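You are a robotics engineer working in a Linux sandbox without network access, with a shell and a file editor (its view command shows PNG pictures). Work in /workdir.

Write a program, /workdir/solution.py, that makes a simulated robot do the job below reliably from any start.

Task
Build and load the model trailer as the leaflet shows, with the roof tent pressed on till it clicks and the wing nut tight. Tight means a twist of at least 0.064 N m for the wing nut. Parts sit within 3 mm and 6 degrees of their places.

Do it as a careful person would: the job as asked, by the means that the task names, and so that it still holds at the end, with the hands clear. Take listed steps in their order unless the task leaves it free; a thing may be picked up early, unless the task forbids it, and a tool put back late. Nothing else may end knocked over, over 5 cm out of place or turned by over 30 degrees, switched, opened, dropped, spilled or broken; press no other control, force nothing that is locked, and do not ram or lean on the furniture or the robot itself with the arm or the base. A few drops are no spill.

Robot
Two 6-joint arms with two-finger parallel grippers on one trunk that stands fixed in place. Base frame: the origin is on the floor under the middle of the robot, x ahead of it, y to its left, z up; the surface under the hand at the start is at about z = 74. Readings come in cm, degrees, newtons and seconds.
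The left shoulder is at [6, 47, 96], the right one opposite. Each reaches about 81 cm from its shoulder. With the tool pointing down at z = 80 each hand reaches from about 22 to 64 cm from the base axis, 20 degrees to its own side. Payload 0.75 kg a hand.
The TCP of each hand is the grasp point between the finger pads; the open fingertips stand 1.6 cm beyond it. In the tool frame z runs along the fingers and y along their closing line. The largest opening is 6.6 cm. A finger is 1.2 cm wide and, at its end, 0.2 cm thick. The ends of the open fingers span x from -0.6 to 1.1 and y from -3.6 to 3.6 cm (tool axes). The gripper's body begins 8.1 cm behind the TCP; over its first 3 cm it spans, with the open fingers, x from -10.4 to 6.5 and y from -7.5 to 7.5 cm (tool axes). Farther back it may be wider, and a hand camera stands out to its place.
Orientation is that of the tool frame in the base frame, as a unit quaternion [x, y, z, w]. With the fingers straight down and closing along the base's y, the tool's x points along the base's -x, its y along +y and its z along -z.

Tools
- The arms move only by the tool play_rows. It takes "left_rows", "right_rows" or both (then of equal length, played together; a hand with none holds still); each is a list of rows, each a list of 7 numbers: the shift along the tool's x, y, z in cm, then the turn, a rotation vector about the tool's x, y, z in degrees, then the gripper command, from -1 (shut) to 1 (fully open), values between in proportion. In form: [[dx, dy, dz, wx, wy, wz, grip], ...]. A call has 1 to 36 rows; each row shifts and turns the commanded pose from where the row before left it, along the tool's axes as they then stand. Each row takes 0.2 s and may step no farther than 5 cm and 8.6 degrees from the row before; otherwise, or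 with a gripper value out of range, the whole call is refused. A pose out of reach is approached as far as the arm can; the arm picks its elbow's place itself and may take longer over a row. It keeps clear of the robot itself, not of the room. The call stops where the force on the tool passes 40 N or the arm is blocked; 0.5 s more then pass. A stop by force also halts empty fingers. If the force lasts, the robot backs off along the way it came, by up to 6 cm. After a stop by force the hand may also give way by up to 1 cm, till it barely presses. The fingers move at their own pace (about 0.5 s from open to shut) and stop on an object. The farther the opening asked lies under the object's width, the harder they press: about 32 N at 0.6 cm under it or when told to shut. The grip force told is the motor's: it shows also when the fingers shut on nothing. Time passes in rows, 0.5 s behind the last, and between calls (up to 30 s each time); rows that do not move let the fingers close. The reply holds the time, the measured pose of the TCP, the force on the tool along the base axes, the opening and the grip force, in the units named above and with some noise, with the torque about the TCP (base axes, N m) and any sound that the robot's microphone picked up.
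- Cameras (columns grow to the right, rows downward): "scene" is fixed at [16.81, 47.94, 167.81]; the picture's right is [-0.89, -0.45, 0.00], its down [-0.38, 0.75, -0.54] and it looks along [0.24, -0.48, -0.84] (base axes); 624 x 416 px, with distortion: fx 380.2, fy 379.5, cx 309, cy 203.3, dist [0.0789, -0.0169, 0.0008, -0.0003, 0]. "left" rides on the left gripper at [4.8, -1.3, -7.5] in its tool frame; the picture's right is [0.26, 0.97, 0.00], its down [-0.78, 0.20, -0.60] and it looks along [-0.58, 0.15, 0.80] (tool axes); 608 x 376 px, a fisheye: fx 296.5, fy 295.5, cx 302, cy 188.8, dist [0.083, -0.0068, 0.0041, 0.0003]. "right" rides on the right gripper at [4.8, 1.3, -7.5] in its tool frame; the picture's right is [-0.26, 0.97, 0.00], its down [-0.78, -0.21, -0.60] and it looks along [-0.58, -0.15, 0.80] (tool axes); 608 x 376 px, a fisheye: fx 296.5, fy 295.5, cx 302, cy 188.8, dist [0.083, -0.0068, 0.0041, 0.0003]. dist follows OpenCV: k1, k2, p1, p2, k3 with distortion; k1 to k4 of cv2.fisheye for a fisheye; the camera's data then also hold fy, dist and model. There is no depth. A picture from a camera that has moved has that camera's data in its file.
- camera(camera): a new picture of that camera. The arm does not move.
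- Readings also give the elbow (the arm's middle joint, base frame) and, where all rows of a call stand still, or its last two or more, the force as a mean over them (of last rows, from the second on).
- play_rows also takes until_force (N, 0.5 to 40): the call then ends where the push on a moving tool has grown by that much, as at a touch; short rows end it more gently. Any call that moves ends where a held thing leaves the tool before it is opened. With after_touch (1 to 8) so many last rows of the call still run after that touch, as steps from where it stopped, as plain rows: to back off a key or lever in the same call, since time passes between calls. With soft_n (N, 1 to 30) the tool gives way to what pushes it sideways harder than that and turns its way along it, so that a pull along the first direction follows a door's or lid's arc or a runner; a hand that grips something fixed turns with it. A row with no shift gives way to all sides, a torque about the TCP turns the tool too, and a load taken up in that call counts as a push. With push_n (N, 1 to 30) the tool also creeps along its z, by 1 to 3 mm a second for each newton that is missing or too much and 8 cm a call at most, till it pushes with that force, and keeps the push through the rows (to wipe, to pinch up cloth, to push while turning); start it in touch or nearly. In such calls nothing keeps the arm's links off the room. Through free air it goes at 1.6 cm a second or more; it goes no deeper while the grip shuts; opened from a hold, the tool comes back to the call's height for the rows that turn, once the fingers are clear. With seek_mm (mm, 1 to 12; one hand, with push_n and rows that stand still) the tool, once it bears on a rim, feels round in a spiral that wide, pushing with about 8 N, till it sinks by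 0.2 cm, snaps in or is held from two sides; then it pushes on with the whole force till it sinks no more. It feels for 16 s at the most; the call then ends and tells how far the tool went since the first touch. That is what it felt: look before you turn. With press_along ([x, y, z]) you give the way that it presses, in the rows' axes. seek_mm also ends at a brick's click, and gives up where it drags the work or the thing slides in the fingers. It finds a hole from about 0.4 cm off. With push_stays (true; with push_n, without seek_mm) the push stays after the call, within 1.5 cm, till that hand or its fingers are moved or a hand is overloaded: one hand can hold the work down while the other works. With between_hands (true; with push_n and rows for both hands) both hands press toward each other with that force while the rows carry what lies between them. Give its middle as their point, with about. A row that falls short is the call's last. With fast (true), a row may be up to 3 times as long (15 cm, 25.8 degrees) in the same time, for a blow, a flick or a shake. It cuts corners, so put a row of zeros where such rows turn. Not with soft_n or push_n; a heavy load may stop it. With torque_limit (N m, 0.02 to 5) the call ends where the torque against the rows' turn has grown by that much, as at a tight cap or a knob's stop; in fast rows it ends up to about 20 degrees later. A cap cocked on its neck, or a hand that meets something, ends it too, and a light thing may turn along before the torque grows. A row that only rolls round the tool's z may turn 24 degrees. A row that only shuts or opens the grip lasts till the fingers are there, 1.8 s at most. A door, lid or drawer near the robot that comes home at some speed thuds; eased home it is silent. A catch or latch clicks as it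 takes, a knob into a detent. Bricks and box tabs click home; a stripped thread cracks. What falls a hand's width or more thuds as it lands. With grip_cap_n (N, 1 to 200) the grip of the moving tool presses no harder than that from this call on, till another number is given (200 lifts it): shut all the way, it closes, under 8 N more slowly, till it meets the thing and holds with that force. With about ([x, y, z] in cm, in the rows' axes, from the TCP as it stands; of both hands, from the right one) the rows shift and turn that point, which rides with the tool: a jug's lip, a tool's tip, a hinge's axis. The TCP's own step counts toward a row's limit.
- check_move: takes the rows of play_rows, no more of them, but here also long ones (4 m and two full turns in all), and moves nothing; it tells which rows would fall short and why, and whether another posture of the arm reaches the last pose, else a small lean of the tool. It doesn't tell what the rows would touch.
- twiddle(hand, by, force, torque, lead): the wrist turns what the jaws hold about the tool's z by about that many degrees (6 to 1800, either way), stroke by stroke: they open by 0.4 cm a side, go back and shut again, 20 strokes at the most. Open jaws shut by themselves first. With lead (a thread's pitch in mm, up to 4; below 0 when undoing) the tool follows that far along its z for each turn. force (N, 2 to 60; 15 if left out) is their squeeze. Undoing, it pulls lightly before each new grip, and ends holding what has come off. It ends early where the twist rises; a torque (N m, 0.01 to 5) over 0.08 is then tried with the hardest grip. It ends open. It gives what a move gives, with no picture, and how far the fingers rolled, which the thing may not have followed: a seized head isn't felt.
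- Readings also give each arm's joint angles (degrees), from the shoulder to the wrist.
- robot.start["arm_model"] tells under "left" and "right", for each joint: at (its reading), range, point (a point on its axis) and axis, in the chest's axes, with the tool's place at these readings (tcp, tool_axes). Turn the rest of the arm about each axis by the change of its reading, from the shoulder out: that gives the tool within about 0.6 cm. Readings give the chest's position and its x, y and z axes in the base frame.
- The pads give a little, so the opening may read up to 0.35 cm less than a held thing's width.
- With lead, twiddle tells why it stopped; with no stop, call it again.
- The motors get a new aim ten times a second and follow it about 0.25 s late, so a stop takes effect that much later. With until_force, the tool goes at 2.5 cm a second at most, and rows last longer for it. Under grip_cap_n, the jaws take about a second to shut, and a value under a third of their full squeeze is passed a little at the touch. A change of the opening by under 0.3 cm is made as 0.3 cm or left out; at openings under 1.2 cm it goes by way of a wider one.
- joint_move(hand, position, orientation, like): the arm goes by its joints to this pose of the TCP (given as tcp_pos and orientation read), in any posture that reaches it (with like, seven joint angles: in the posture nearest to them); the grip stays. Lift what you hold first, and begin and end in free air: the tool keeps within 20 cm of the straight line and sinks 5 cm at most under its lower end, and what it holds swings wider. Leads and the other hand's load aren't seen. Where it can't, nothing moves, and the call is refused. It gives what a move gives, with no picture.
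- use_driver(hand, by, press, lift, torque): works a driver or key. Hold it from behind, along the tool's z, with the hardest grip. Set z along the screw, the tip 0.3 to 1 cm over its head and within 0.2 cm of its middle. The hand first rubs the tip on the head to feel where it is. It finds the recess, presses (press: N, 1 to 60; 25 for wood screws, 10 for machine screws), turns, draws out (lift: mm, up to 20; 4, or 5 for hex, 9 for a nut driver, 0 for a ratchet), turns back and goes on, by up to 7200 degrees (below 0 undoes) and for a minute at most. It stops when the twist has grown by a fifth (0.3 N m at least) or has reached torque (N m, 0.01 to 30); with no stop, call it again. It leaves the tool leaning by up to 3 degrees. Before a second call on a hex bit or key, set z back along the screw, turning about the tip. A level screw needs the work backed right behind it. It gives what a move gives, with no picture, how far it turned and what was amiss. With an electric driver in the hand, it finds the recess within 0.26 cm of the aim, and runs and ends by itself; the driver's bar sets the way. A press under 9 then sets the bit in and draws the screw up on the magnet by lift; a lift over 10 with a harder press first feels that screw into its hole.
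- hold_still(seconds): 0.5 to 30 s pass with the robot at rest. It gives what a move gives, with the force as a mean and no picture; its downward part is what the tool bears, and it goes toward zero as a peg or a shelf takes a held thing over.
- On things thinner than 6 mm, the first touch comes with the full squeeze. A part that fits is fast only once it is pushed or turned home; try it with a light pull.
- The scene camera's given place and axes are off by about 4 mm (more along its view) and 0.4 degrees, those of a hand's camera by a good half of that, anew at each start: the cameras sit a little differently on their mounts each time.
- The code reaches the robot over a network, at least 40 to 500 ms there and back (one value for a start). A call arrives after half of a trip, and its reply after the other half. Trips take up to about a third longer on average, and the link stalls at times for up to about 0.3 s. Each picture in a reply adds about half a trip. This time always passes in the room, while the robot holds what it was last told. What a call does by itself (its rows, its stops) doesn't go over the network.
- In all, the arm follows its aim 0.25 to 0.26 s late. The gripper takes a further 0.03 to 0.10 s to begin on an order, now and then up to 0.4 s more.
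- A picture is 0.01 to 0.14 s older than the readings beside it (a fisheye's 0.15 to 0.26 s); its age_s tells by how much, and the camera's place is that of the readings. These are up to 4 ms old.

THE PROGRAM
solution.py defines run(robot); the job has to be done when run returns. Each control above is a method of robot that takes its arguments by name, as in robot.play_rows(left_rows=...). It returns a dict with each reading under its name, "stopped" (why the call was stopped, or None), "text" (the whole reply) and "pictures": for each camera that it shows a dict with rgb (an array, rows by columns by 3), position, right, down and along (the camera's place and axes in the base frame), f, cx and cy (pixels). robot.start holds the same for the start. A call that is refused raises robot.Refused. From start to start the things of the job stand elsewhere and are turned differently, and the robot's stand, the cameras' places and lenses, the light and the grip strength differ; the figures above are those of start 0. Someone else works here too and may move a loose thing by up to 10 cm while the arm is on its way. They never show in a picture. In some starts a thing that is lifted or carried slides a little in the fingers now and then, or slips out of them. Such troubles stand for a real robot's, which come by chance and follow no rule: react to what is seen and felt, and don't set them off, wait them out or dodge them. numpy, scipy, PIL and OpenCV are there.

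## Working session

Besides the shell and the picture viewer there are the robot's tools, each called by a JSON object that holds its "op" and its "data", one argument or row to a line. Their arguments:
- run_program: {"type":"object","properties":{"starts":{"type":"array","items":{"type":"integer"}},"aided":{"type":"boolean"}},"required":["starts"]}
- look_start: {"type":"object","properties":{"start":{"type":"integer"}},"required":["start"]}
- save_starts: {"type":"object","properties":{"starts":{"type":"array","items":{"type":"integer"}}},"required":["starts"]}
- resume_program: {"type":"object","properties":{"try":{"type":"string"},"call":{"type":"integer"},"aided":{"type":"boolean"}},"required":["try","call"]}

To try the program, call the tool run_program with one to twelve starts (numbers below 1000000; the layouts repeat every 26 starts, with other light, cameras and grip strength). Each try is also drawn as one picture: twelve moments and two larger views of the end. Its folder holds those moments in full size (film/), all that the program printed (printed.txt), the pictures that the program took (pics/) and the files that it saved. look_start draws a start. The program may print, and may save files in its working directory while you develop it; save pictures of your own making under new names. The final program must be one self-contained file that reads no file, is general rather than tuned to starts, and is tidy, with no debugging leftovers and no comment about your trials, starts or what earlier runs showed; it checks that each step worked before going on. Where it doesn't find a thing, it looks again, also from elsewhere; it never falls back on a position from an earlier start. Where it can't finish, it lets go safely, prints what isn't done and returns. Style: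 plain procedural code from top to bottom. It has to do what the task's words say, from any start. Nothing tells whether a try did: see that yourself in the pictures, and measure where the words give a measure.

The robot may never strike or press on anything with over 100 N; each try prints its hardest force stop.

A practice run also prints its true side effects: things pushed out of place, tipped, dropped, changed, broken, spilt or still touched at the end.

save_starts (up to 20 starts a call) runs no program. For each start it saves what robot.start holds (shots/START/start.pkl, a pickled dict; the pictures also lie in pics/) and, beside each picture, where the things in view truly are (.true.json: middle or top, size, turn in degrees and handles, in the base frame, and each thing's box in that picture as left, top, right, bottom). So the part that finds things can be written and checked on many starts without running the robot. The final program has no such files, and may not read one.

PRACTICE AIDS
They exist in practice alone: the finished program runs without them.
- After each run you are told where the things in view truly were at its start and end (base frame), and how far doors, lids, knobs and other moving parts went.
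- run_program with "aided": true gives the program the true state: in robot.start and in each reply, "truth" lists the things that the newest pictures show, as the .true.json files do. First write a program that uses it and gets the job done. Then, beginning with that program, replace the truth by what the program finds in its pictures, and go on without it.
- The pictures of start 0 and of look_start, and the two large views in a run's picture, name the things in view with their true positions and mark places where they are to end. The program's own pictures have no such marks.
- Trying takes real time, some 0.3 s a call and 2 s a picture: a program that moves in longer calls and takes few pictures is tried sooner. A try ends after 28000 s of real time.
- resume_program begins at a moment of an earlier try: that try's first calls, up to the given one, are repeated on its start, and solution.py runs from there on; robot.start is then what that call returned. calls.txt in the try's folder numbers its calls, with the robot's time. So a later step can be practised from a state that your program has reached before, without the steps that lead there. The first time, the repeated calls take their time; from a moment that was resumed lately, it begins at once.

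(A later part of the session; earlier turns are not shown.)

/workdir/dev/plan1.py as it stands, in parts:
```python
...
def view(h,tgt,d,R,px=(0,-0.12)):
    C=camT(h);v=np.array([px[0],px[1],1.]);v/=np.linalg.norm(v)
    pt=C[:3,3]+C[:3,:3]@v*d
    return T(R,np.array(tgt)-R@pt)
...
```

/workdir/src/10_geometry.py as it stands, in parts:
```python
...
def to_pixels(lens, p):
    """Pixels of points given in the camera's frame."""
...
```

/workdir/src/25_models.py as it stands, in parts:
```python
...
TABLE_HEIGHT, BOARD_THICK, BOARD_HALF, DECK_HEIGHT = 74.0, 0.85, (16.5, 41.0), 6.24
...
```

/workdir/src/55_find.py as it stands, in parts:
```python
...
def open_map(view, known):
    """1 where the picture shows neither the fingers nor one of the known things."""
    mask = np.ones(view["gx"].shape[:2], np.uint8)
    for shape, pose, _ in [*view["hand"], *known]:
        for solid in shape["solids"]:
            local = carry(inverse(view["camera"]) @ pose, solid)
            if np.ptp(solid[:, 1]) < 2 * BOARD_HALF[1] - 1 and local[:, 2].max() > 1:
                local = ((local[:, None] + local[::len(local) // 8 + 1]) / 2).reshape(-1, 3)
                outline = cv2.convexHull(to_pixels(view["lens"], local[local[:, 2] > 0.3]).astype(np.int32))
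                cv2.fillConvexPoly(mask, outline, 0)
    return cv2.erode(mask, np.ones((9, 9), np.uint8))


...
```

View /workdir/v/a.png

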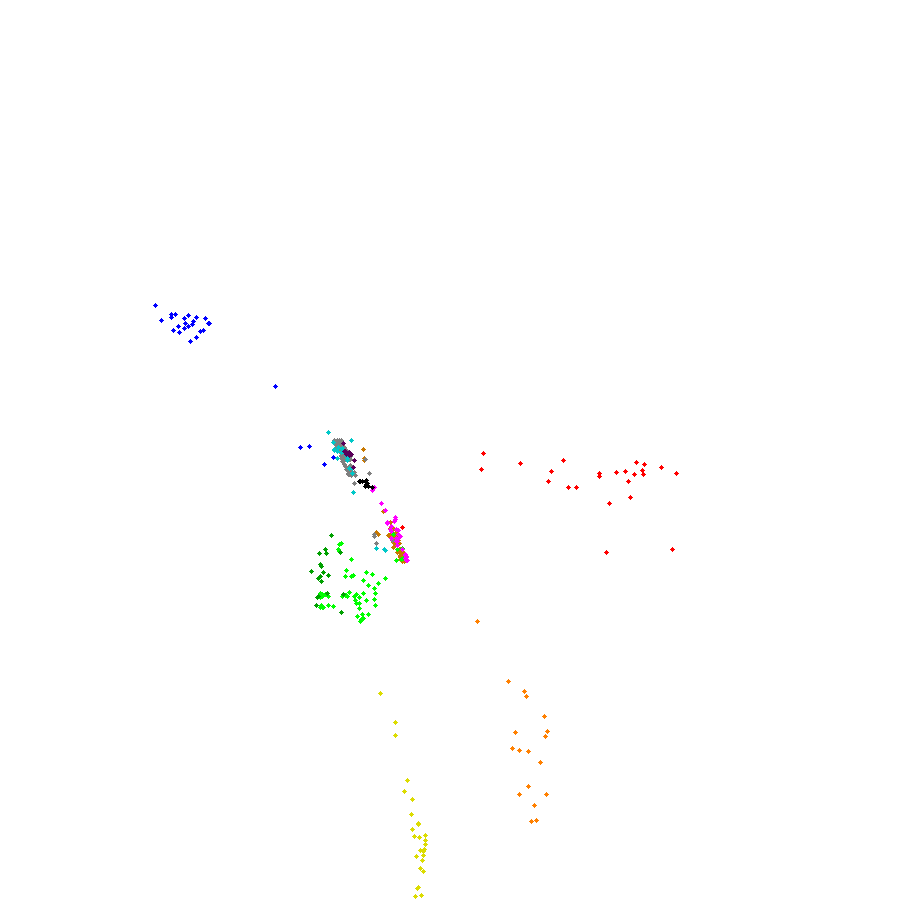

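```bash
cd /workdir; python3 - <<'E'
s=open('src/55_find.py').read()
s=s.replace('''            if np.ptp(solid[:, 1]) < 2 * BOARD_HALF[1] - 1 and local[:, 2].max() > 1:
                local = ((local[:, None] + local[::len(local) // 8 + 1]) / 2).reshape(-1, 3)
                outline = cv2.convexHull(to_pixels(view["lens"], local[local[:, 2] > 0.3]).astype(np.int32))
                cv2.fillConvexPoly(mask, outline, 0)
''','''            local = ((local[:, None] + local[::len(local) // 9 + 1]) / 2).reshape(-1, 3)
            local = local[local[:, 2] > 0.3]
            if len(local) and np.ptp(solid[:, 1]) < BOARD_HALF[1] * 1.9:
                cv2.fillConvexPoly(mask, cv2.convexHull(to_pixels(view["lens"], local).astype(np.int32)), 0)
''')
open('src/55_find.py','w').write(s)
E
cd dev; python3 t8.py 011 "[1,6,8,10,11,14]"
```

```text
1 69s 0.84 | 0.81 | 0.56 | 0.62 | 0.74 | 0.75 | 0.62 | tank 0.80 | ches 0.75 | can  0.73 | can  0.72 | bott 0.71 | mudg 0.77 | mudg 0.80 | whee 0.85 | cool 0.58 ERR 18.9 177 | tent 0.80 [ -2.47 -40.71   1.27] T1 | nut 1 NONE
6 92s 0.84 | 0.86 | 0.50 | 0.43 | 0.68 | 0.77 | 0.60 | tank 0.81 | ches 0.76 | can  0.80 | can  0.74 | bott 0.71 | mudg 0.73 | mudg 0.77 | whee 0.85 | cooler 1 NONE | tent 0.71 [-10.29 -40.65   1.21] T1 | nut 1 NONE
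8 101s 0.83 | 0.83 | 0.52 | 0.45 | 0.72 | 0.78 | 0.63 | tank 0.75 | ches 0.70 | can  0.78 | can  0.69 ERR 0.2 80 | bott 0.63 | mudg 0.82 | mudg 0.71 | whee 0.84 | cool 0.67 ERR 0.4 9 | tent 0.74 [ -8.99 -41.85   1.07] T10 | nut  0.61 [-17.85  21.16  -0.06] T1
10 55s 0.84 | 0.86 | 0.62 | 0.58 | 0.73 | 0.76 | 0.57 | tank 0.87 | ches 0.80 | can  0.75 | can  0.79 | bott 0.74 | mudg 0.80 | mudg 0.77 | whee 0.86 | cool 0.82 | tent 0.52 [ -5.02 -38.24   1.09] T171 | nut  0.61 [-10.6   39.06   0.85] T2
11 64s 0.82 | 0.78 | 0.61 | 0.61 | 0.75 | 0.73 | 0.61 | tank 0.81 | ches 0.81 | can  0.81 | can  0.77 | bott 0.67 | mudg 0.81 | mudg 0.73 | whee 0.84 | cool 0.76 | tent 0.63 [-14.04 -41.45   1.04] T10 | nut 1 NONE
14 87s 0.83 | 0.82 | 0.59 | 0.58 | 0.68 | 0.73 | 0.56 | tank 0.87 | ches 0.82 | can  0.79 | can  0.76 | bott 0.73 | mudg 0.77 | mudg 0.74 | whee 0.85 | cool 0.73 | tent 0.73 [-10.14 -41.28   1.17] T11 | nut 1 NONE
```

```bash
cd /workdir; ls; wc -l src/* dev/*.py; cat src/10_geometry.py src/20_shapes.py
```

```text
build.py
dev
lay.py
pics
runs
shots
solution.py
src
start0
v
   121 src/10_geometry.py
    81 src/20_shapes.py
   168 src/25_models.py
   175 src/30_vision.py
   152 src/40_arms.py
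   113 src/45_space.py
   135 src/50_sight.py
   221 src/55_find.py
    23 src/90_job.py
    30 dev/calib1.py
    28 dev/cam.py
    36 dev/col.py
    74 dev/drv.py
    42 dev/kin.py
    82 dev/lib.py
    46 dev/meas.py
   162 dev/models_new.py
    53 dev/plan1.py
    33 dev/sfm1.py
    38 dev/sfm2.py
    15 dev/sheet.py
    18 dev/t1.py
    10 dev/t2.py
     8 dev/t3.py
    10 dev/t4.py
    13 dev/t5.py
    15 dev/t6.py
    15 dev/t7.py
    23 dev/t8.py
    58 dev/tail.py
    10 dev/tstat.py
    68 dev/tune.py
    15 dev/tune_a.py
    13 dev/tune_b.py
    31 dev/tune_c.py
    16 dev/tune_d.py
    33 dev/tune_e.py
    21 dev/tune_f.py
    75 dev/x_fine.py
    12 dev/x_steps.py
    34 dev/x_survey.py
    12 dev/z.py
  2338 total
import cv2
import numpy as np
from scipy.optimize import least_squares
from scipy.spatial import ConvexHull
from scipy.spatial.transform import Rotation

# ---------------------------------------------------------------------------------------------
# Frames and cameras. Lengths are in cm, angles in degrees, frames are 4 x 4 matrices.
# ---------------------------------------------------------------------------------------------


def frame(position=(0, 0, 0), rotation=None):
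    m = np.eye(4)
    m[:3, 3] = position
    if rotation is not None:
        m[:3, :3] = rotation
    return m


def turn(axis, angle):
    """The frame turned about the x (0), y (1) or z (2) axis."""
    c, s = np.cos(np.radians(angle)), np.sin(np.radians(angle))
    i, j = (axis + 1) % 3, (axis + 2) % 3
    m = np.eye(4)
    m[i, i], m[i, j], m[j, i], m[j, j] = c, -s, s, c
    return m


def flat(x, y, z, yaw=0.0):
    return frame((x, y, z)) @ turn(2, yaw)


def raised(m, height):
    return frame((0, 0, height)) @ m


def inverse(m):
    return frame(-m[:3, :3].T @ m[:3, 3], m[:3, :3].T)


def carry(m, points):
    return np.asarray(points, float) @ m[:3, :3].T + m[:3, 3]


def from_twist(d):
    return frame(d[:3], Rotation.from_rotvec(np.radians(d[3:])).as_matrix())


def to_twist(m):
    return np.r_[m[:3, 3], np.degrees(Rotation.from_matrix(m[:3, :3]).as_rotvec())]


def gap(a, b):
    """Distance and angle between two frames."""
    d = to_twist(inverse(a) @ b)
    return np.linalg.norm(d[:3]), np.linalg.norm(d[3:])


def blend(a, b, share):
    return a @ from_twist(share * to_twist(inverse(a) @ b))


def yaw_of(m):
    return np.degrees(np.arctan2(m[1, 0] - m[0, 1], m[0, 0] + m[1, 1]))


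def tilt_of(m):
    return np.degrees(np.arccos(np.clip(m[2, 2], -1, 1)))


def unit(v):
    v = np.asarray(v, float)
    return v / (np.linalg.norm(v, axis=-1, keepdims=True) + 1e-12)


def skew(v):
    return np.cross(np.eye(3), v)


def adjoint(m):
    """Turns a small twist given in the frame m into the same motion in m's parent frame."""
    r = m[:3, :3]
    return np.block([[r, np.radians(skew(m[:3, 3]) @ r)], [np.zeros((3, 3)), r]])


def spread(*sigmas):
    return np.diag(np.square(np.array(sigmas, float)))


def to_pixels(lens, p):
    """Pixels of points given in the camera's frame."""
    k = lens["dist"]
    if lens["model"] == "fisheye":
        r = np.hypot(p[..., 0], p[..., 1]) + 1e-9
        t = np.arctan2(r, p[..., 2])
        s = t * (1 + t**2 * (k[0] + t**2 * (k[1] + t**2 * (k[2] + t**2 * k[3])))) / r
        x, y = p[..., 0] * s, p[..., 1] * s
    else:
        depth = np.maximum(p[..., 2], 1e-3)
        a, b = np.clip(p[..., 0] / depth, -1.3, 1.3), np.clip(p[..., 1] / depth, -1.3, 1.3)
        r2 = a * a + b * b
        s = 1 + r2 * (k[0] + r2 * (k[1] + r2 * k[4]))
        x = a * s + 2 * k[2] * a * b + k[3] * (r2 + 2 * a * a)
        y = b * s + 2 * k[3] * a * b + k[2] * (r2 + 2 * b * b)
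    return np.stack([lens["f"] * x + lens["cx"], lens["fy"] * y + lens["cy"]], -1)


def to_rays(lens, pixels):
    """Unit directions, in the camera's frame, of pixels."""
    pixels = np.asarray(pixels, float)
    x, y = (pixels[..., 0] - lens["cx"]) / lens["f"], (pixels[..., 1] - lens["cy"]) / lens["fy"]
    fisheye = lens["model"] == "fisheye"
    k = lens["dist"][:4] if fisheye else (*lens["dist"][:2], lens["dist"][4], 0)
    d = np.hypot(x, y) + 1e-9
    t = d
    for _ in range(12):
        t = d / (1 + t**2 * (k[0] + t**2 * (k[1] + t**2 * (k[2] + t**2 * k[3]))))
    t = t if fisheye else np.arctan(t)
    return np.stack([x / d * np.sin(t), y / d * np.sin(t), np.cos(t)], -1)


# ---------------------------------------------------------------------------------------------
# Shapes: each is a set of convex solids and painted outlines, with points along its edges.
# ---------------------------------------------------------------------------------------------


def block(x0, x1, y0, y1, z0, z1, r=0.0):
    """Corners of a box whose edges are rounded by r."""
    low, high = np.minimum([x0, y0, z0], [x1, y1, z1]) + r, np.maximum([x0, y0, z0], [x1, y1, z1]) - r
    signs = np.array([(i, j, k) for i in (-1, 1) for j in (-1, 1) for k in (-1, 1)])
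    bulge = unit([(1, 0, 0), (0, 1, 0), (0, 0, 1), (1, 1, 0), (1, 0, 1), (0, 1, 1)]) if r else np.zeros((1, 3))
    return np.concatenate([np.where(s > 0, high, low) + r * s * bulge for s in signs])


def slab(half_x, half_y, z0, z1, r=0.0):
    return block(-half_x, half_x, -half_y, half_y, z0, z1, r)


def ring(x, y, z, radius, n=16):
    a = np.arange(n) * 2 * np.pi / n
    return np.c_[x + radius * np.cos(a), y + radius * np.sin(a), np.full(n, z)]


def lathe(x, y, profile, n=16):
    """A solid of revolution from (radius, height) pairs."""
    return np.concatenate([ring(x, y, z, radius, n) for radius, z in profile])


def peg(x, y, z, length, radius=0.25):
    return lathe(x, y, [(radius, z), (radius, z + 0.65 * length), (0.3 * radius, z + length)], 10)


def strut(a, b, width, z0, z1):
    side = unit([a[1] - b[1], b[0] - a[0]]) * width / 2
    return np.array([(*(np.array(p) + s * side), z) for p in (a, b) for s in (-1, 1) for z in (z0, z1)])


def circle_mark(x, y, z, radius, n=12):
    points = ring(x, y, z, radius / np.cos(np.pi / n) ** 0.67, n)
    return np.vstack([points, points[:1]]), (0, 0, 1)


def strap_marks(x, width, half_y, z0, z1):
    """Both borders of a strap that runs up one side of a body, over its top and down again."""
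    marks = []
    for at in (x - width / 2, x + width / 2):
        marks.append((np.array([(at, -half_y, z1), (at, half_y, z1)]), (0, 0, 1)))
        marks += [(np.array([(at, s * half_y, z0), (at, s * half_y, z1)]), (0, s, 0)) for s in (-1, 1)]
    return marks


def make_shape(solids, marks=(), screens=(), spacing=0.3):
    """Screens are solids that hide what lies behind them but whose own edges aren't followed."""
    planes, edges, base = [], [], 0
    for index, points in enumerate([*solids, *screens]):
        hull = ConvexHull(points)
        planes.append(np.unique(hull.equations.round(5), axis=0))
        if index >= len(solids):
            continue
        for i, (corners, others) in enumerate(zip(hull.simplices, hull.neighbors)):
            for k, j in enumerate(others):
                n1, n2 = hull.equations[i, :3], hull.equations[j, :3]
                if j > i and n1 @ n2 < 0.9998:
                    edges.append((*(base + np.delete(corners, k)), *n1, *n2, n1 @ n2 < 0.62))
        base += len(points)
    for points, normal in marks:
        edges += [(base + i, base + i + 1, *normal, *normal, True) for i in range(len(points) - 1)]
        base += len(points)
    corners = np.concatenate([*solids, *(points for points, _ in marks)])
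    edges = np.array(edges, float)
    ends = edges[:, :2].astype(int)
    lengths = np.linalg.norm(corners[ends[:, 1]] - corners[ends[:, 0]], axis=1)
    counts = np.maximum(1, np.round(lengths / spacing)).astype(int)
    which = np.repeat(np.arange(len(edges)), counts)
    share = np.concatenate([(np.arange(n) + 0.5) / n for n in counts])[:, None]
    a, b = corners[ends[which, 0]], corners[ends[which, 1]]
    bodies = [*solids, *screens]
    return {"points": a + share * (b - a), "steps": (b - a) / counts[which, None], "sharp": edges[which, 8] > 0,
            "normals": edges[which, 2:8].reshape(-1, 2, 3), "planes": planes, "solids": bodies,
            "bounds": np.array([(p.min(0), p.max(0)) for p in bodies]), "ends": ends[which], "share": share}
```

```bash
cd /workdir; cat src/25_models.py src/30_vision.py
```

```text
# ---------------------------------------------------------------------------------------------
# The kit and the gripper. A part's origin is the middle of the face that it stands on.
# Each model gives its solids, its painted outlines and its screens.
# ---------------------------------------------------------------------------------------------
SIDES = (-1, 1)
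TABLE_HEIGHT, BOARD_THICK, BOARD_HALF, DECK_HEIGHT = 74.0, 0.85, (16.5, 41.0), 6.24


def pocket(x, y, z, half_x, half_y, high):
    """Four low ribs, chamfered on the inside, round the place of a part."""
    play, outer = 0.11, 0.4
    section = ((play, 0), (outer, 0), (outer, high), (0.23, high), (play, high - 0.2))
    ribs = [[(t * 0.7 * half_x, s * (half_y + d), h) for d, h in section for t in SIDES] for s in SIDES]
    ribs += [[(s * (half_x + d), t * 0.7 * half_y, h) for d, h in section for t in SIDES] for s in SIDES]
    return [np.array(rib) + (x, y, z) for rib in ribs]


def trailer_model():
    """The origin is the middle of the deck's top; y points to the hitch."""
    high, tray, bracket, tray_x, hitch_x, bracket_y = 0.5, -0.6, -1.8, 4.4, 0.68, 0.68
    solids = [slab(6.2, 10.0, -1.2, 0), block(-tray_x, tray_x, 10, 16.6, -1.2, tray),
              block(-hitch_x, hitch_x, 20.1, 22.25, -1.6, -0.3, 0.14)]
    solids += pocket(0, 5.6, 0, 2.8, 2.1, high) + pocket(0, 0, 0, 2.7, 2.0, high)
    solids += pocket(0, -5.6, 0, 2.9, 1.7, high)
    cup_y, cup_z = 15.0, 0.05
    marks = [circle_mark(0, cup_y, cup_z, 1.17), circle_mark(0, cup_y, cup_z, 1.45)]
    screens = [lathe(0, 18.6, [(0.35, -6.2), (0.35, 0.9)], 6), lathe(0, 21.7, [(0.4, -0.5), (0.4, 0.7)], 6)]
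    for s in SIDES:
        solids += pocket(s * 2.7, 12.7, tray, 0.8, 1.7, 0.48)
        solids.append(strut((s * 3.4, 16.6), (s * 0.65, 20.2), 0.7, -1.4, -1.0))
        for y in (3.3, -5.3):
            solids += [block(s * 6, s * 9.4, y - bracket_y, y + bracket_y, -2.3, bracket), peg(s * 8.0, y, bracket, 1.06, 0.22)]
        marks += [circle_mark(s * x, t * y, 0, 0.33) for t in SIDES for x, y in ((5.6, 9.4), (3.0, 9.4), (5.6, 5.5))]
        screens.append(lathe(0, 0, [(2.85, -1.1), (2.85, 1.1)], 12)[:, ::-1] + (s * 7.9, -1, -3.4))
    return solids, marks, screens


def board_model():
    """The board with its holders, and the leaflet behind it. The origin is the middle of the board's top."""
    solids, wide = [slab(*BOARD_HALF, -BOARD_THICK, 0)], 0.8
    for x, y, half in ((-12.5, -10.05, 6.37), (-12.5, 10.97, 6.37), (-13.0, -27.55, 3.88), (-8.0, -27.55, 3.88),
                       (-3.0, -25.53, 6.49), (1.8, -25.53, 6.49)):
        solids.append(block(x - wide, x + wide, y - half, y + half, 0, 1.25))
    solids += [block(6.0, 15.0, y - 0.5, y + 0.5, 0, 1.0) for y in (-34.55, -23.53)]
    leaflet = [block(21 + 0.3 * z, 42, -31, 15, z, z + 4) for z in range(-1, 30, 4)]
    return solids, [], leaflet


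def tank_model():
    half_y, top, cap = 2.1, 3.45, 0.68
    solids = [slab(2.8, half_y, 0, top, 0.44), lathe(0, 0, [(cap, top), (cap, 3.87)])]
    return solids, [mark for s in SIDES for mark in strap_marks(s * 1.6, 0.35, half_y + 0.03, 0.3, top + 0.02)], []


def cooler_model():
    grip, latch = 0.85, 0.3
    solids = [slab(2.7, 2.0, 0, 2.85, 0.25), slab(2.75, 2.05, 2.78, 3.42, 0.16)]
    solids += [block(s * 2.6, s * 2.76, -grip, grip, 2.0, 2.3) for s in SIDES]
    solids += [block(-latch, latch, s * 1.9, s * 2.1, 2.4, 3.1) for s in SIDES]
    return solids, [], []


def chest_model():
    solids = [slab(2.9, 1.7, 0, 2.78, 0.22), slab(1.2, 0.2, 2.75, 3.05)]
    solids += [block(t * 1.31, t * 1.89, s * 1.6, s * 1.76, 1.5, 2.4) for s in SIDES for t in SIDES]
    return solids, [], []


def can_model():
    return [slab(1.68, 0.79, 0, 3.9, 0.22), slab(1.07, 0.18, 4.15, 4.47)], [], []


def bottle_model():
    radius, collar, top = 1.08, 0.7, 4.38
    body = lathe(0, 0, [(0.92, 0), (radius, 0.15), (radius, 2.95), (0.97, 3.3), (0.6, 3.65)], 24)
    return [body, lathe(0, 0, [(collar, 3.65), (collar, top)])], [circle_mark(0, 0, top, 0.48)], []


def mudguard_model():
    half_y, thick, foot, crown, top = 1.3, 0.23, 3.8, 2.5, 2.17
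    solids, marks = [slab(crown, half_y, top - thick, top)], []
    for s in SIDES:
        solids.append(block(s * foot, s * 5.12, -half_y, half_y, 0, thick))
        slope = ((foot, thick), (foot, 0), (foot - thick, 0), (crown, top), (crown - thick, top - thick))
        solids.append(np.array([(s * x, t * half_y, z) for x, z in slope for t in SIDES]))
        marks.append(circle_mark(s * 4.3, 0, thick, 0.27))
    return solids, marks, []


def panel_model(half_x, peg_x):
    half_y, top = 0.28, 2.72
    solids = [slab(half_x, half_y, 0, top)] + [peg(s * peg_x, 0, 0, -1.1, 0.27) for s in SIDES]
    return solids, [mark for s in SIDES for mark in strap_marks(s * peg_x, 0.56, half_y + 0.01, 0, top + 0.02)], []


def side_model():
    return panel_model(8.77, 5.5)


def end_model():
    return panel_model(4.97, 3.0)


def hoop_model():
    leg, half, under, top = 5.6, 0.43, 6.5, 7.33
    solids = [slab(leg + half, half, under, top)]
    for s in SIDES:
        solids += [block(s * (leg - half), s * (leg + half), -half, half, 0, under),
                   peg(s * leg, 0, 0, -1.1, 0.27), peg(s * 3.4, 0, top, 1.0, 0.25)]
    return solids, [], []


def rack_model():
    """The stud stands at -y, the tent's pocket at +y."""
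    top, plate, inner, end, bar, stud = 0.3, 3.1, 4.85, 10.1, 8.7, 0.23
    solids = [slab(plate, bar, 0, top), lathe(0, -5.22, [(stud, top), (stud, 3.45)], 10)]
    solids += pocket(0, 3.7, top, 2.58, 4.42, 0.5)
    marks = []
    for s in SIDES:
        solids += [block(-inner, inner, s * bar, s * end, 0, top), block(s * inner, s * 5.3, -end, end, 0, 1.35)]
        solids += [block(s * plate, s * inner, t * 4.25, t * 4.8, 0, top) for t in SIDES]
        marks += [circle_mark(s * 3.4, t * 9.4, top, 0.31) for t in SIDES]
    return solids, marks, []


def tent_model():
    half_y, top, base = 2.59, 2.38, 0.55
    solids = [slab(4.35, 2.55, 0, base), slab(4.35, half_y, base, top, 0.48)]
    return solids, [mark for s in SIDES for mark in strap_marks(s * 2.4, 0.22, half_y + 0.02, 0.6, top + 0.02)], []


def wheel_model():
    radius, side, top, shoulder = 2.83, 2.55, 2.22, 0.32
    tyre = lathe(0, 0, [(side, 0), (radius, shoulder), (radius, top - shoulder), (side, top)], 32)
    marks = [circle_mark(0, 0, top, 1.46, 24), circle_mark(0, 0, top, 0.28)]
    return [tyre], marks + [(points * (1, 1, 0), (0, 0, -1)) for points, _ in marks], []


def nut_model():
    radius, top, tip, half, ear = 0.63, 1.0, 1.51, 0.17, 1.66
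    wing = ((0.6, 0.15), (tip, 0.7), (tip, ear), (1.02, ear), (0.6, top))
    solids = [lathe(0, 0, [(radius, 0), (radius, top)])]
    solids += [np.array([(s * x, t * half, z) for x, z in wing for t in SIDES]) for s in SIDES]
    return solids, [circle_mark(0, 0, top, 0.25)], []


def finger_model(side):
    """The lines of a finger that the hand's camera sees; in the tool's frame, the gripper shut."""
    def pad(x, z):
        return x, side * (0.17 - 0.099 * z), z

    face = np.array([pad(1.86, -3.3), pad(0.92, 1.66), pad(-0.09, 1.67), pad(-2.28, -4.39)])
    slot = np.array([pad(1.12, -4.43), pad(0.27, -0.12), pad(-1.57, -5.2)])
    screws = [np.array([pad(x, z) for x, z, _ in circle_mark(at, -6.17, 0, 0.1, 8)[0]]) for at in (1.26, 0.06)]
    back = np.array([(0.9, side * 0.26, 1.58), (1.51, side * 1.54, -1.44)])
    return [], [(line, (0, -side, 0)) for line in (face, slot, *screws)] + [(back, (1, 0, 0))], []


def finger_solids(side):
    def pad(x, z, depth=0.0):
        return x, side * (0.17 - 0.1 * z + depth), z

    wedge = [pad(0.92, 1.66), pad(-0.09, 1.66), pad(2.1, -4.4), pad(-2.55, -5.1),
             pad(0.9, 1.6, 0.2), pad(-0.09, 1.6, 0.2), pad(1.95, -3.4, 1.9), pad(-2.2, -4.6, 2.0)]
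    bulge = [(x, side * y, z) for x, z, _ in ring(1.75, -4.9, 0, 1.1, 10) for y in (0.6, 2.75)]
    return [np.array(wedge), np.array(bulge), block(-2.3, 2.0, side * 0.7, side * 2.8, -7.2, -4.6)]


# ---------------------------------------------------------------------------------------------
# Fitting a shape to the edges in a picture.
# ---------------------------------------------------------------------------------------------


def make_view(picture, camera):
    """A picture with its gradients; camera is where it was taken from."""
    tone = np.sqrt((picture["rgb"].astype(np.float32) + 4) / 259)
    tone = cv2.GaussianBlur(tone, (0, 0), 0.6)
    gx, gy = cv2.Scharr(tone, -1, 1, 0) / 32, cv2.Scharr(tone, -1, 0, 1) / 32
    noise = float(np.percentile(np.sqrt((gx * gx + gy * gy).sum(2)), 30))
    return {"lens": picture, "camera": camera, "gx": gx, "gy": gy, "floor": max(0.005, 2.2 * noise), "hand": []}


def in_picture(view, pixels, border=3):
    rows, columns = view["gx"].shape[:2]
    return ((pixels > border) & (pixels < np.array([columns, rows]) - 1 - border)).all(-1)


def hidden(points, eye, blockers):
    """Which points can't be seen from eye. Blockers are (shape, pose, margin)."""
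    out = np.zeros(len(points), bool)
    for shape, pose, margin in blockers:
        back = inverse(pose)
        start, end = carry(back, eye), carry(back, points)
        way = end - start
        way[np.abs(way) < 1e-9] = 1e-9
        for (low, high), planes in zip(shape["bounds"], shape["planes"]):
            a, b = (low - abs(margin) - start) / way, (high + abs(margin) - start) / way
            enter, leave = np.minimum(a, b).max(1), np.maximum(a, b).min(1)
            near = np.flatnonzero(~out & (enter < leave) & (enter < 1) & (leave > 0))
            if len(near):
                rate = way[near] @ planes[:, :3].T
                rate[np.abs(rate) < 1e-9] = 1e-9
                t = (margin - planes[:, 3] - planes[:, :3] @ start) / rate
                enter, leave = np.where(rate < 0, t, 0).max(1), np.where(rate > 0, t, 1).min(1)
                out[near[enter < leave]] = True
    return out


def visible_edges(view, shape, pose, others=(), border=3):
    """Indices of the shape's edge points that show in the view."""
    eye = carry(inverse(pose), view["camera"][:3, 3])
    facing = np.einsum("nij,nj->ni", shape["normals"], unit(eye - shape["points"]))
    shown = np.where(shape["sharp"], facing.max(1) > 0.05, facing[:, 0] * facing[:, 1] < 0)
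    local = carry(inverse(view["camera"]) @ pose, shape["points"])
    index = np.flatnonzero(shown & (local[:, 2] > 0.5) & in_picture(view, to_pixels(view["lens"], local), border))
    blockers = [(shape, pose, -0.02), *view["hand"], *others]
    return index[~hidden(carry(pose, shape["points"][index]), view["camera"][:3, 3], blockers)]


def project_edges(view, shape, pose, index):
    """Pixels, edge normals and weights of edge points, and how the pixels move with the pose."""
    seen = inverse(view["camera"]) @ pose
    points = shape["points"][index]
    local = carry(seen, points)
    pixels = to_pixels(view["lens"], local)
    slide = np.stack([to_pixels(view["lens"], local + 1e-3 * seen[:3, k]) - pixels for k in range(3)], -1) / 1e-3
    along = np.einsum("nij,nj->ni", slide, shape["steps"][index])
    weights = np.minimum(1, np.linalg.norm(along, axis=1) / 4)
    motion = np.concatenate([slide, np.radians(np.cross(points[:, None], slide))], 2)
    return pixels, unit(along[:, ::-1] * [-1, 1]), weights, motion


def edge_peaks(view, pixels, normals, reach):
    """Offsets along each normal at which the picture has a like-running edge, and their clearness."""
    offsets = np.arange(-reach, reach + 0.1, 0.5)
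    tangents = normals[:, ::-1] * [1, -1]
    gx = gy = 0
    for side in (-1.2, 0, 1.2):
        at = (pixels + side * tangents)[:, None] + offsets[:, None] * normals[:, None]
        at = at.astype(np.float32)
        gx = gx + cv2.remap(view["gx"], at, None, cv2.INTER_CUBIC) / 3
        gy = gy + cv2.remap(view["gy"], at, None, cv2.INTER_CUBIC) / 3
    nx, ny = normals[:, 0, None, None], normals[:, 1, None, None]
    across, along = np.linalg.norm(gx * nx + gy * ny, axis=2), np.linalg.norm(gx * ny - gy * nx, axis=2)
    before, here, after = across[:, :-2], across[:, 1:-1], across[:, 2:]
    clear = np.clip((here - 0.6 * view["floor"]) / (2 * view["floor"]), 0, 1)
    clear *= (here >= before) & (here > after) & (along[:, 1:-1] < 0.5 * here)
    shift = 0.25 * (before - after) / np.minimum(before - 2 * here + after, -1e-9)
    return offsets[1:-1] + np.clip(shift, -0.25, 0.25), clear


def pull_to_peaks(places, clear, at, width):
    """For each edge point, the nearby peak that it is drawn to and how surely it belongs there."""
    pull = clear * np.exp(-0.5 * ((places - at[:, None]) / width) ** 2)
    total = pull.sum(1)
    return (pull * places).sum(1) / (total + 1e-9), total / (total + 0.15)


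def best_guess(score, count, rounds):
    """Searches the unit normal space for the highest score(samples, round)."""
    random = np.random.default_rng(0)
    samples = random.normal(size=(count, 6)) * np.linspace(0, 1.3, count)[:, None] ** 0.5
    for step in range(rounds):
        order = np.argsort(-score(samples, step))
        elite = samples[order[:count // 25]]
        fresh = elite[np.arange(count - len(elite)) % len(elite)]
        fresh = fresh + random.multivariate_normal(np.zeros(6), 0.2 * np.cov(elite.T) + 1e-5 * np.eye(6), len(fresh))
        samples = np.vstack([elite, fresh])
    return samples[0]


def edge_maps(view):
    """For each of eight edge directions, every pixel's distance from such an edge."""
    if "maps" not in view:
        pick = (view["gx"] ** 2 + view["gy"] ** 2).argmax(2)[..., None]
        gx, gy = (np.take_along_axis(view[key], pick, 2)[..., 0] for key in ("gx", "gy"))
        scale = 100 / view["floor"]
        edges = cv2.Canny((gx * scale).astype(np.int16), (gy * scale).astype(np.int16), 70, 130, L2gradient=True) > 0
        angle = np.arctan2(gy, gx)
        view["maps"] = np.array([cv2.distanceTransform(
            (~(edges & (np.abs(np.cos(angle - k * np.pi / 8)) > 0.95))).astype(np.uint8), cv2.DIST_L2, 3)
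            for k in range(8)])
    return view["maps"]


def search_pose(view, shape, pose, doubt, others=()):
    """The pose within doubt (a covariance in the shape's frame) that best meets the picture's edges."""
    index = visible_edges(view, shape, pose, others)
    if len(index) < 10:
        return pose
    index = index[np.random.default_rng(0).permutation(len(index))[:350]]
    pixels, normals, weights, motion = project_edges(view, shape, pose, index)
    root = np.linalg.cholesky(doubt + 1e-10 * np.eye(6))
    motion = (motion @ root).reshape(-1, 6).astype(np.float32)
    maps = edge_maps(view)
    channel = np.round(np.arctan2(normals[:, 1], normals[:, 0]) * 8 / np.pi).astype(int) % 8
    widths = np.geomspace(np.clip(np.sqrt((motion**2).sum(1).mean()) / 3, 1.5, 5), 1.0, 7)

    def score(samples, step):
        at = pixels.astype(np.float32) + (samples.astype(np.float32) @ motion.T).reshape(len(samples), -1, 2)
        at = np.clip((at + 0.5).astype(np.int32), 0, [maps.shape[2] - 1, maps.shape[1] - 1])
        near = 1 / (1 + (maps[channel, at[..., 1], at[..., 0]] / widths[step]) ** 2)
        return near @ weights / weights.sum() - 0.004 * (samples**2).sum(1)

    return pose @ from_twist(root @ best_guess(score, 1500, len(widths)))


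def refine_pose(view, shape, pose, guess, doubt, others=()):
    """Settles the pose on the nearest edges. Gives it with the share and number of edge points that
    found an edge, and the information (inverse covariance) that the picture holds about it."""
    prior = np.linalg.inv(doubt + 1e-10 * np.eye(6))
    fit = {"pose": pose, "match": 0.0, "count": 0.0, "info": np.zeros((6, 6)), "slope": np.zeros(6)}
    for widths in ((2.0, 1.6, 1.3, 1.0), (1.0, 0.8, 0.7, 0.7, 0.7)):
        index = visible_edges(view, shape, pose, others)
        if len(index) < 6:
            break
        pixels, normals, weights, motion = project_edges(view, shape, pose, index)
        rows = np.einsum("ni,nij->nj", normals, motion)
        places, clear = edge_peaks(view, pixels, normals, 6)
        strayed, move = to_twist(inverse(guess) @ pose), np.zeros(6)
        for width in widths:
            target, sure = pull_to_peaks(places, clear, rows @ move, width)
            weighted = rows.T * (weights * sure / (1.6 * width) ** 2)
            move = np.linalg.solve(weighted @ rows + prior, weighted @ target - prior @ strayed)
        pose = pose @ from_twist(move)
        hit = ((np.abs(places - (rows @ move)[:, None]) < 1.0) * np.minimum(1, 3 * clear)).max(1)
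        fit = {"pose": pose, "match": hit @ weights / weights.sum(), "count": hit @ weights,
               "info": weighted @ rows, "slope": weighted @ (target - rows @ move)}
    return fit


def fit_pose(view, shape, guess, doubt, others=()):
    """The best of a fit from the guess itself and one from a search around it."""
    fits = [refine_pose(view, shape, pose, guess, doubt, others)
            for pose in (guess, search_pose(view, shape, guess, doubt, others))]
    prior = np.linalg.inv(doubt + 1e-10 * np.eye(6))
    for fit in fits:
        strayed = to_twist(inverse(guess) @ fit["pose"])
        fit["strayed"] = float(np.sqrt(strayed @ prior @ strayed))
        fit["doubt"] = np.linalg.inv(fit["info"] + prior)
    return max(fits, key=lambda fit: fit["match"] - 0.003 * fit["strayed"] ** 2)
```

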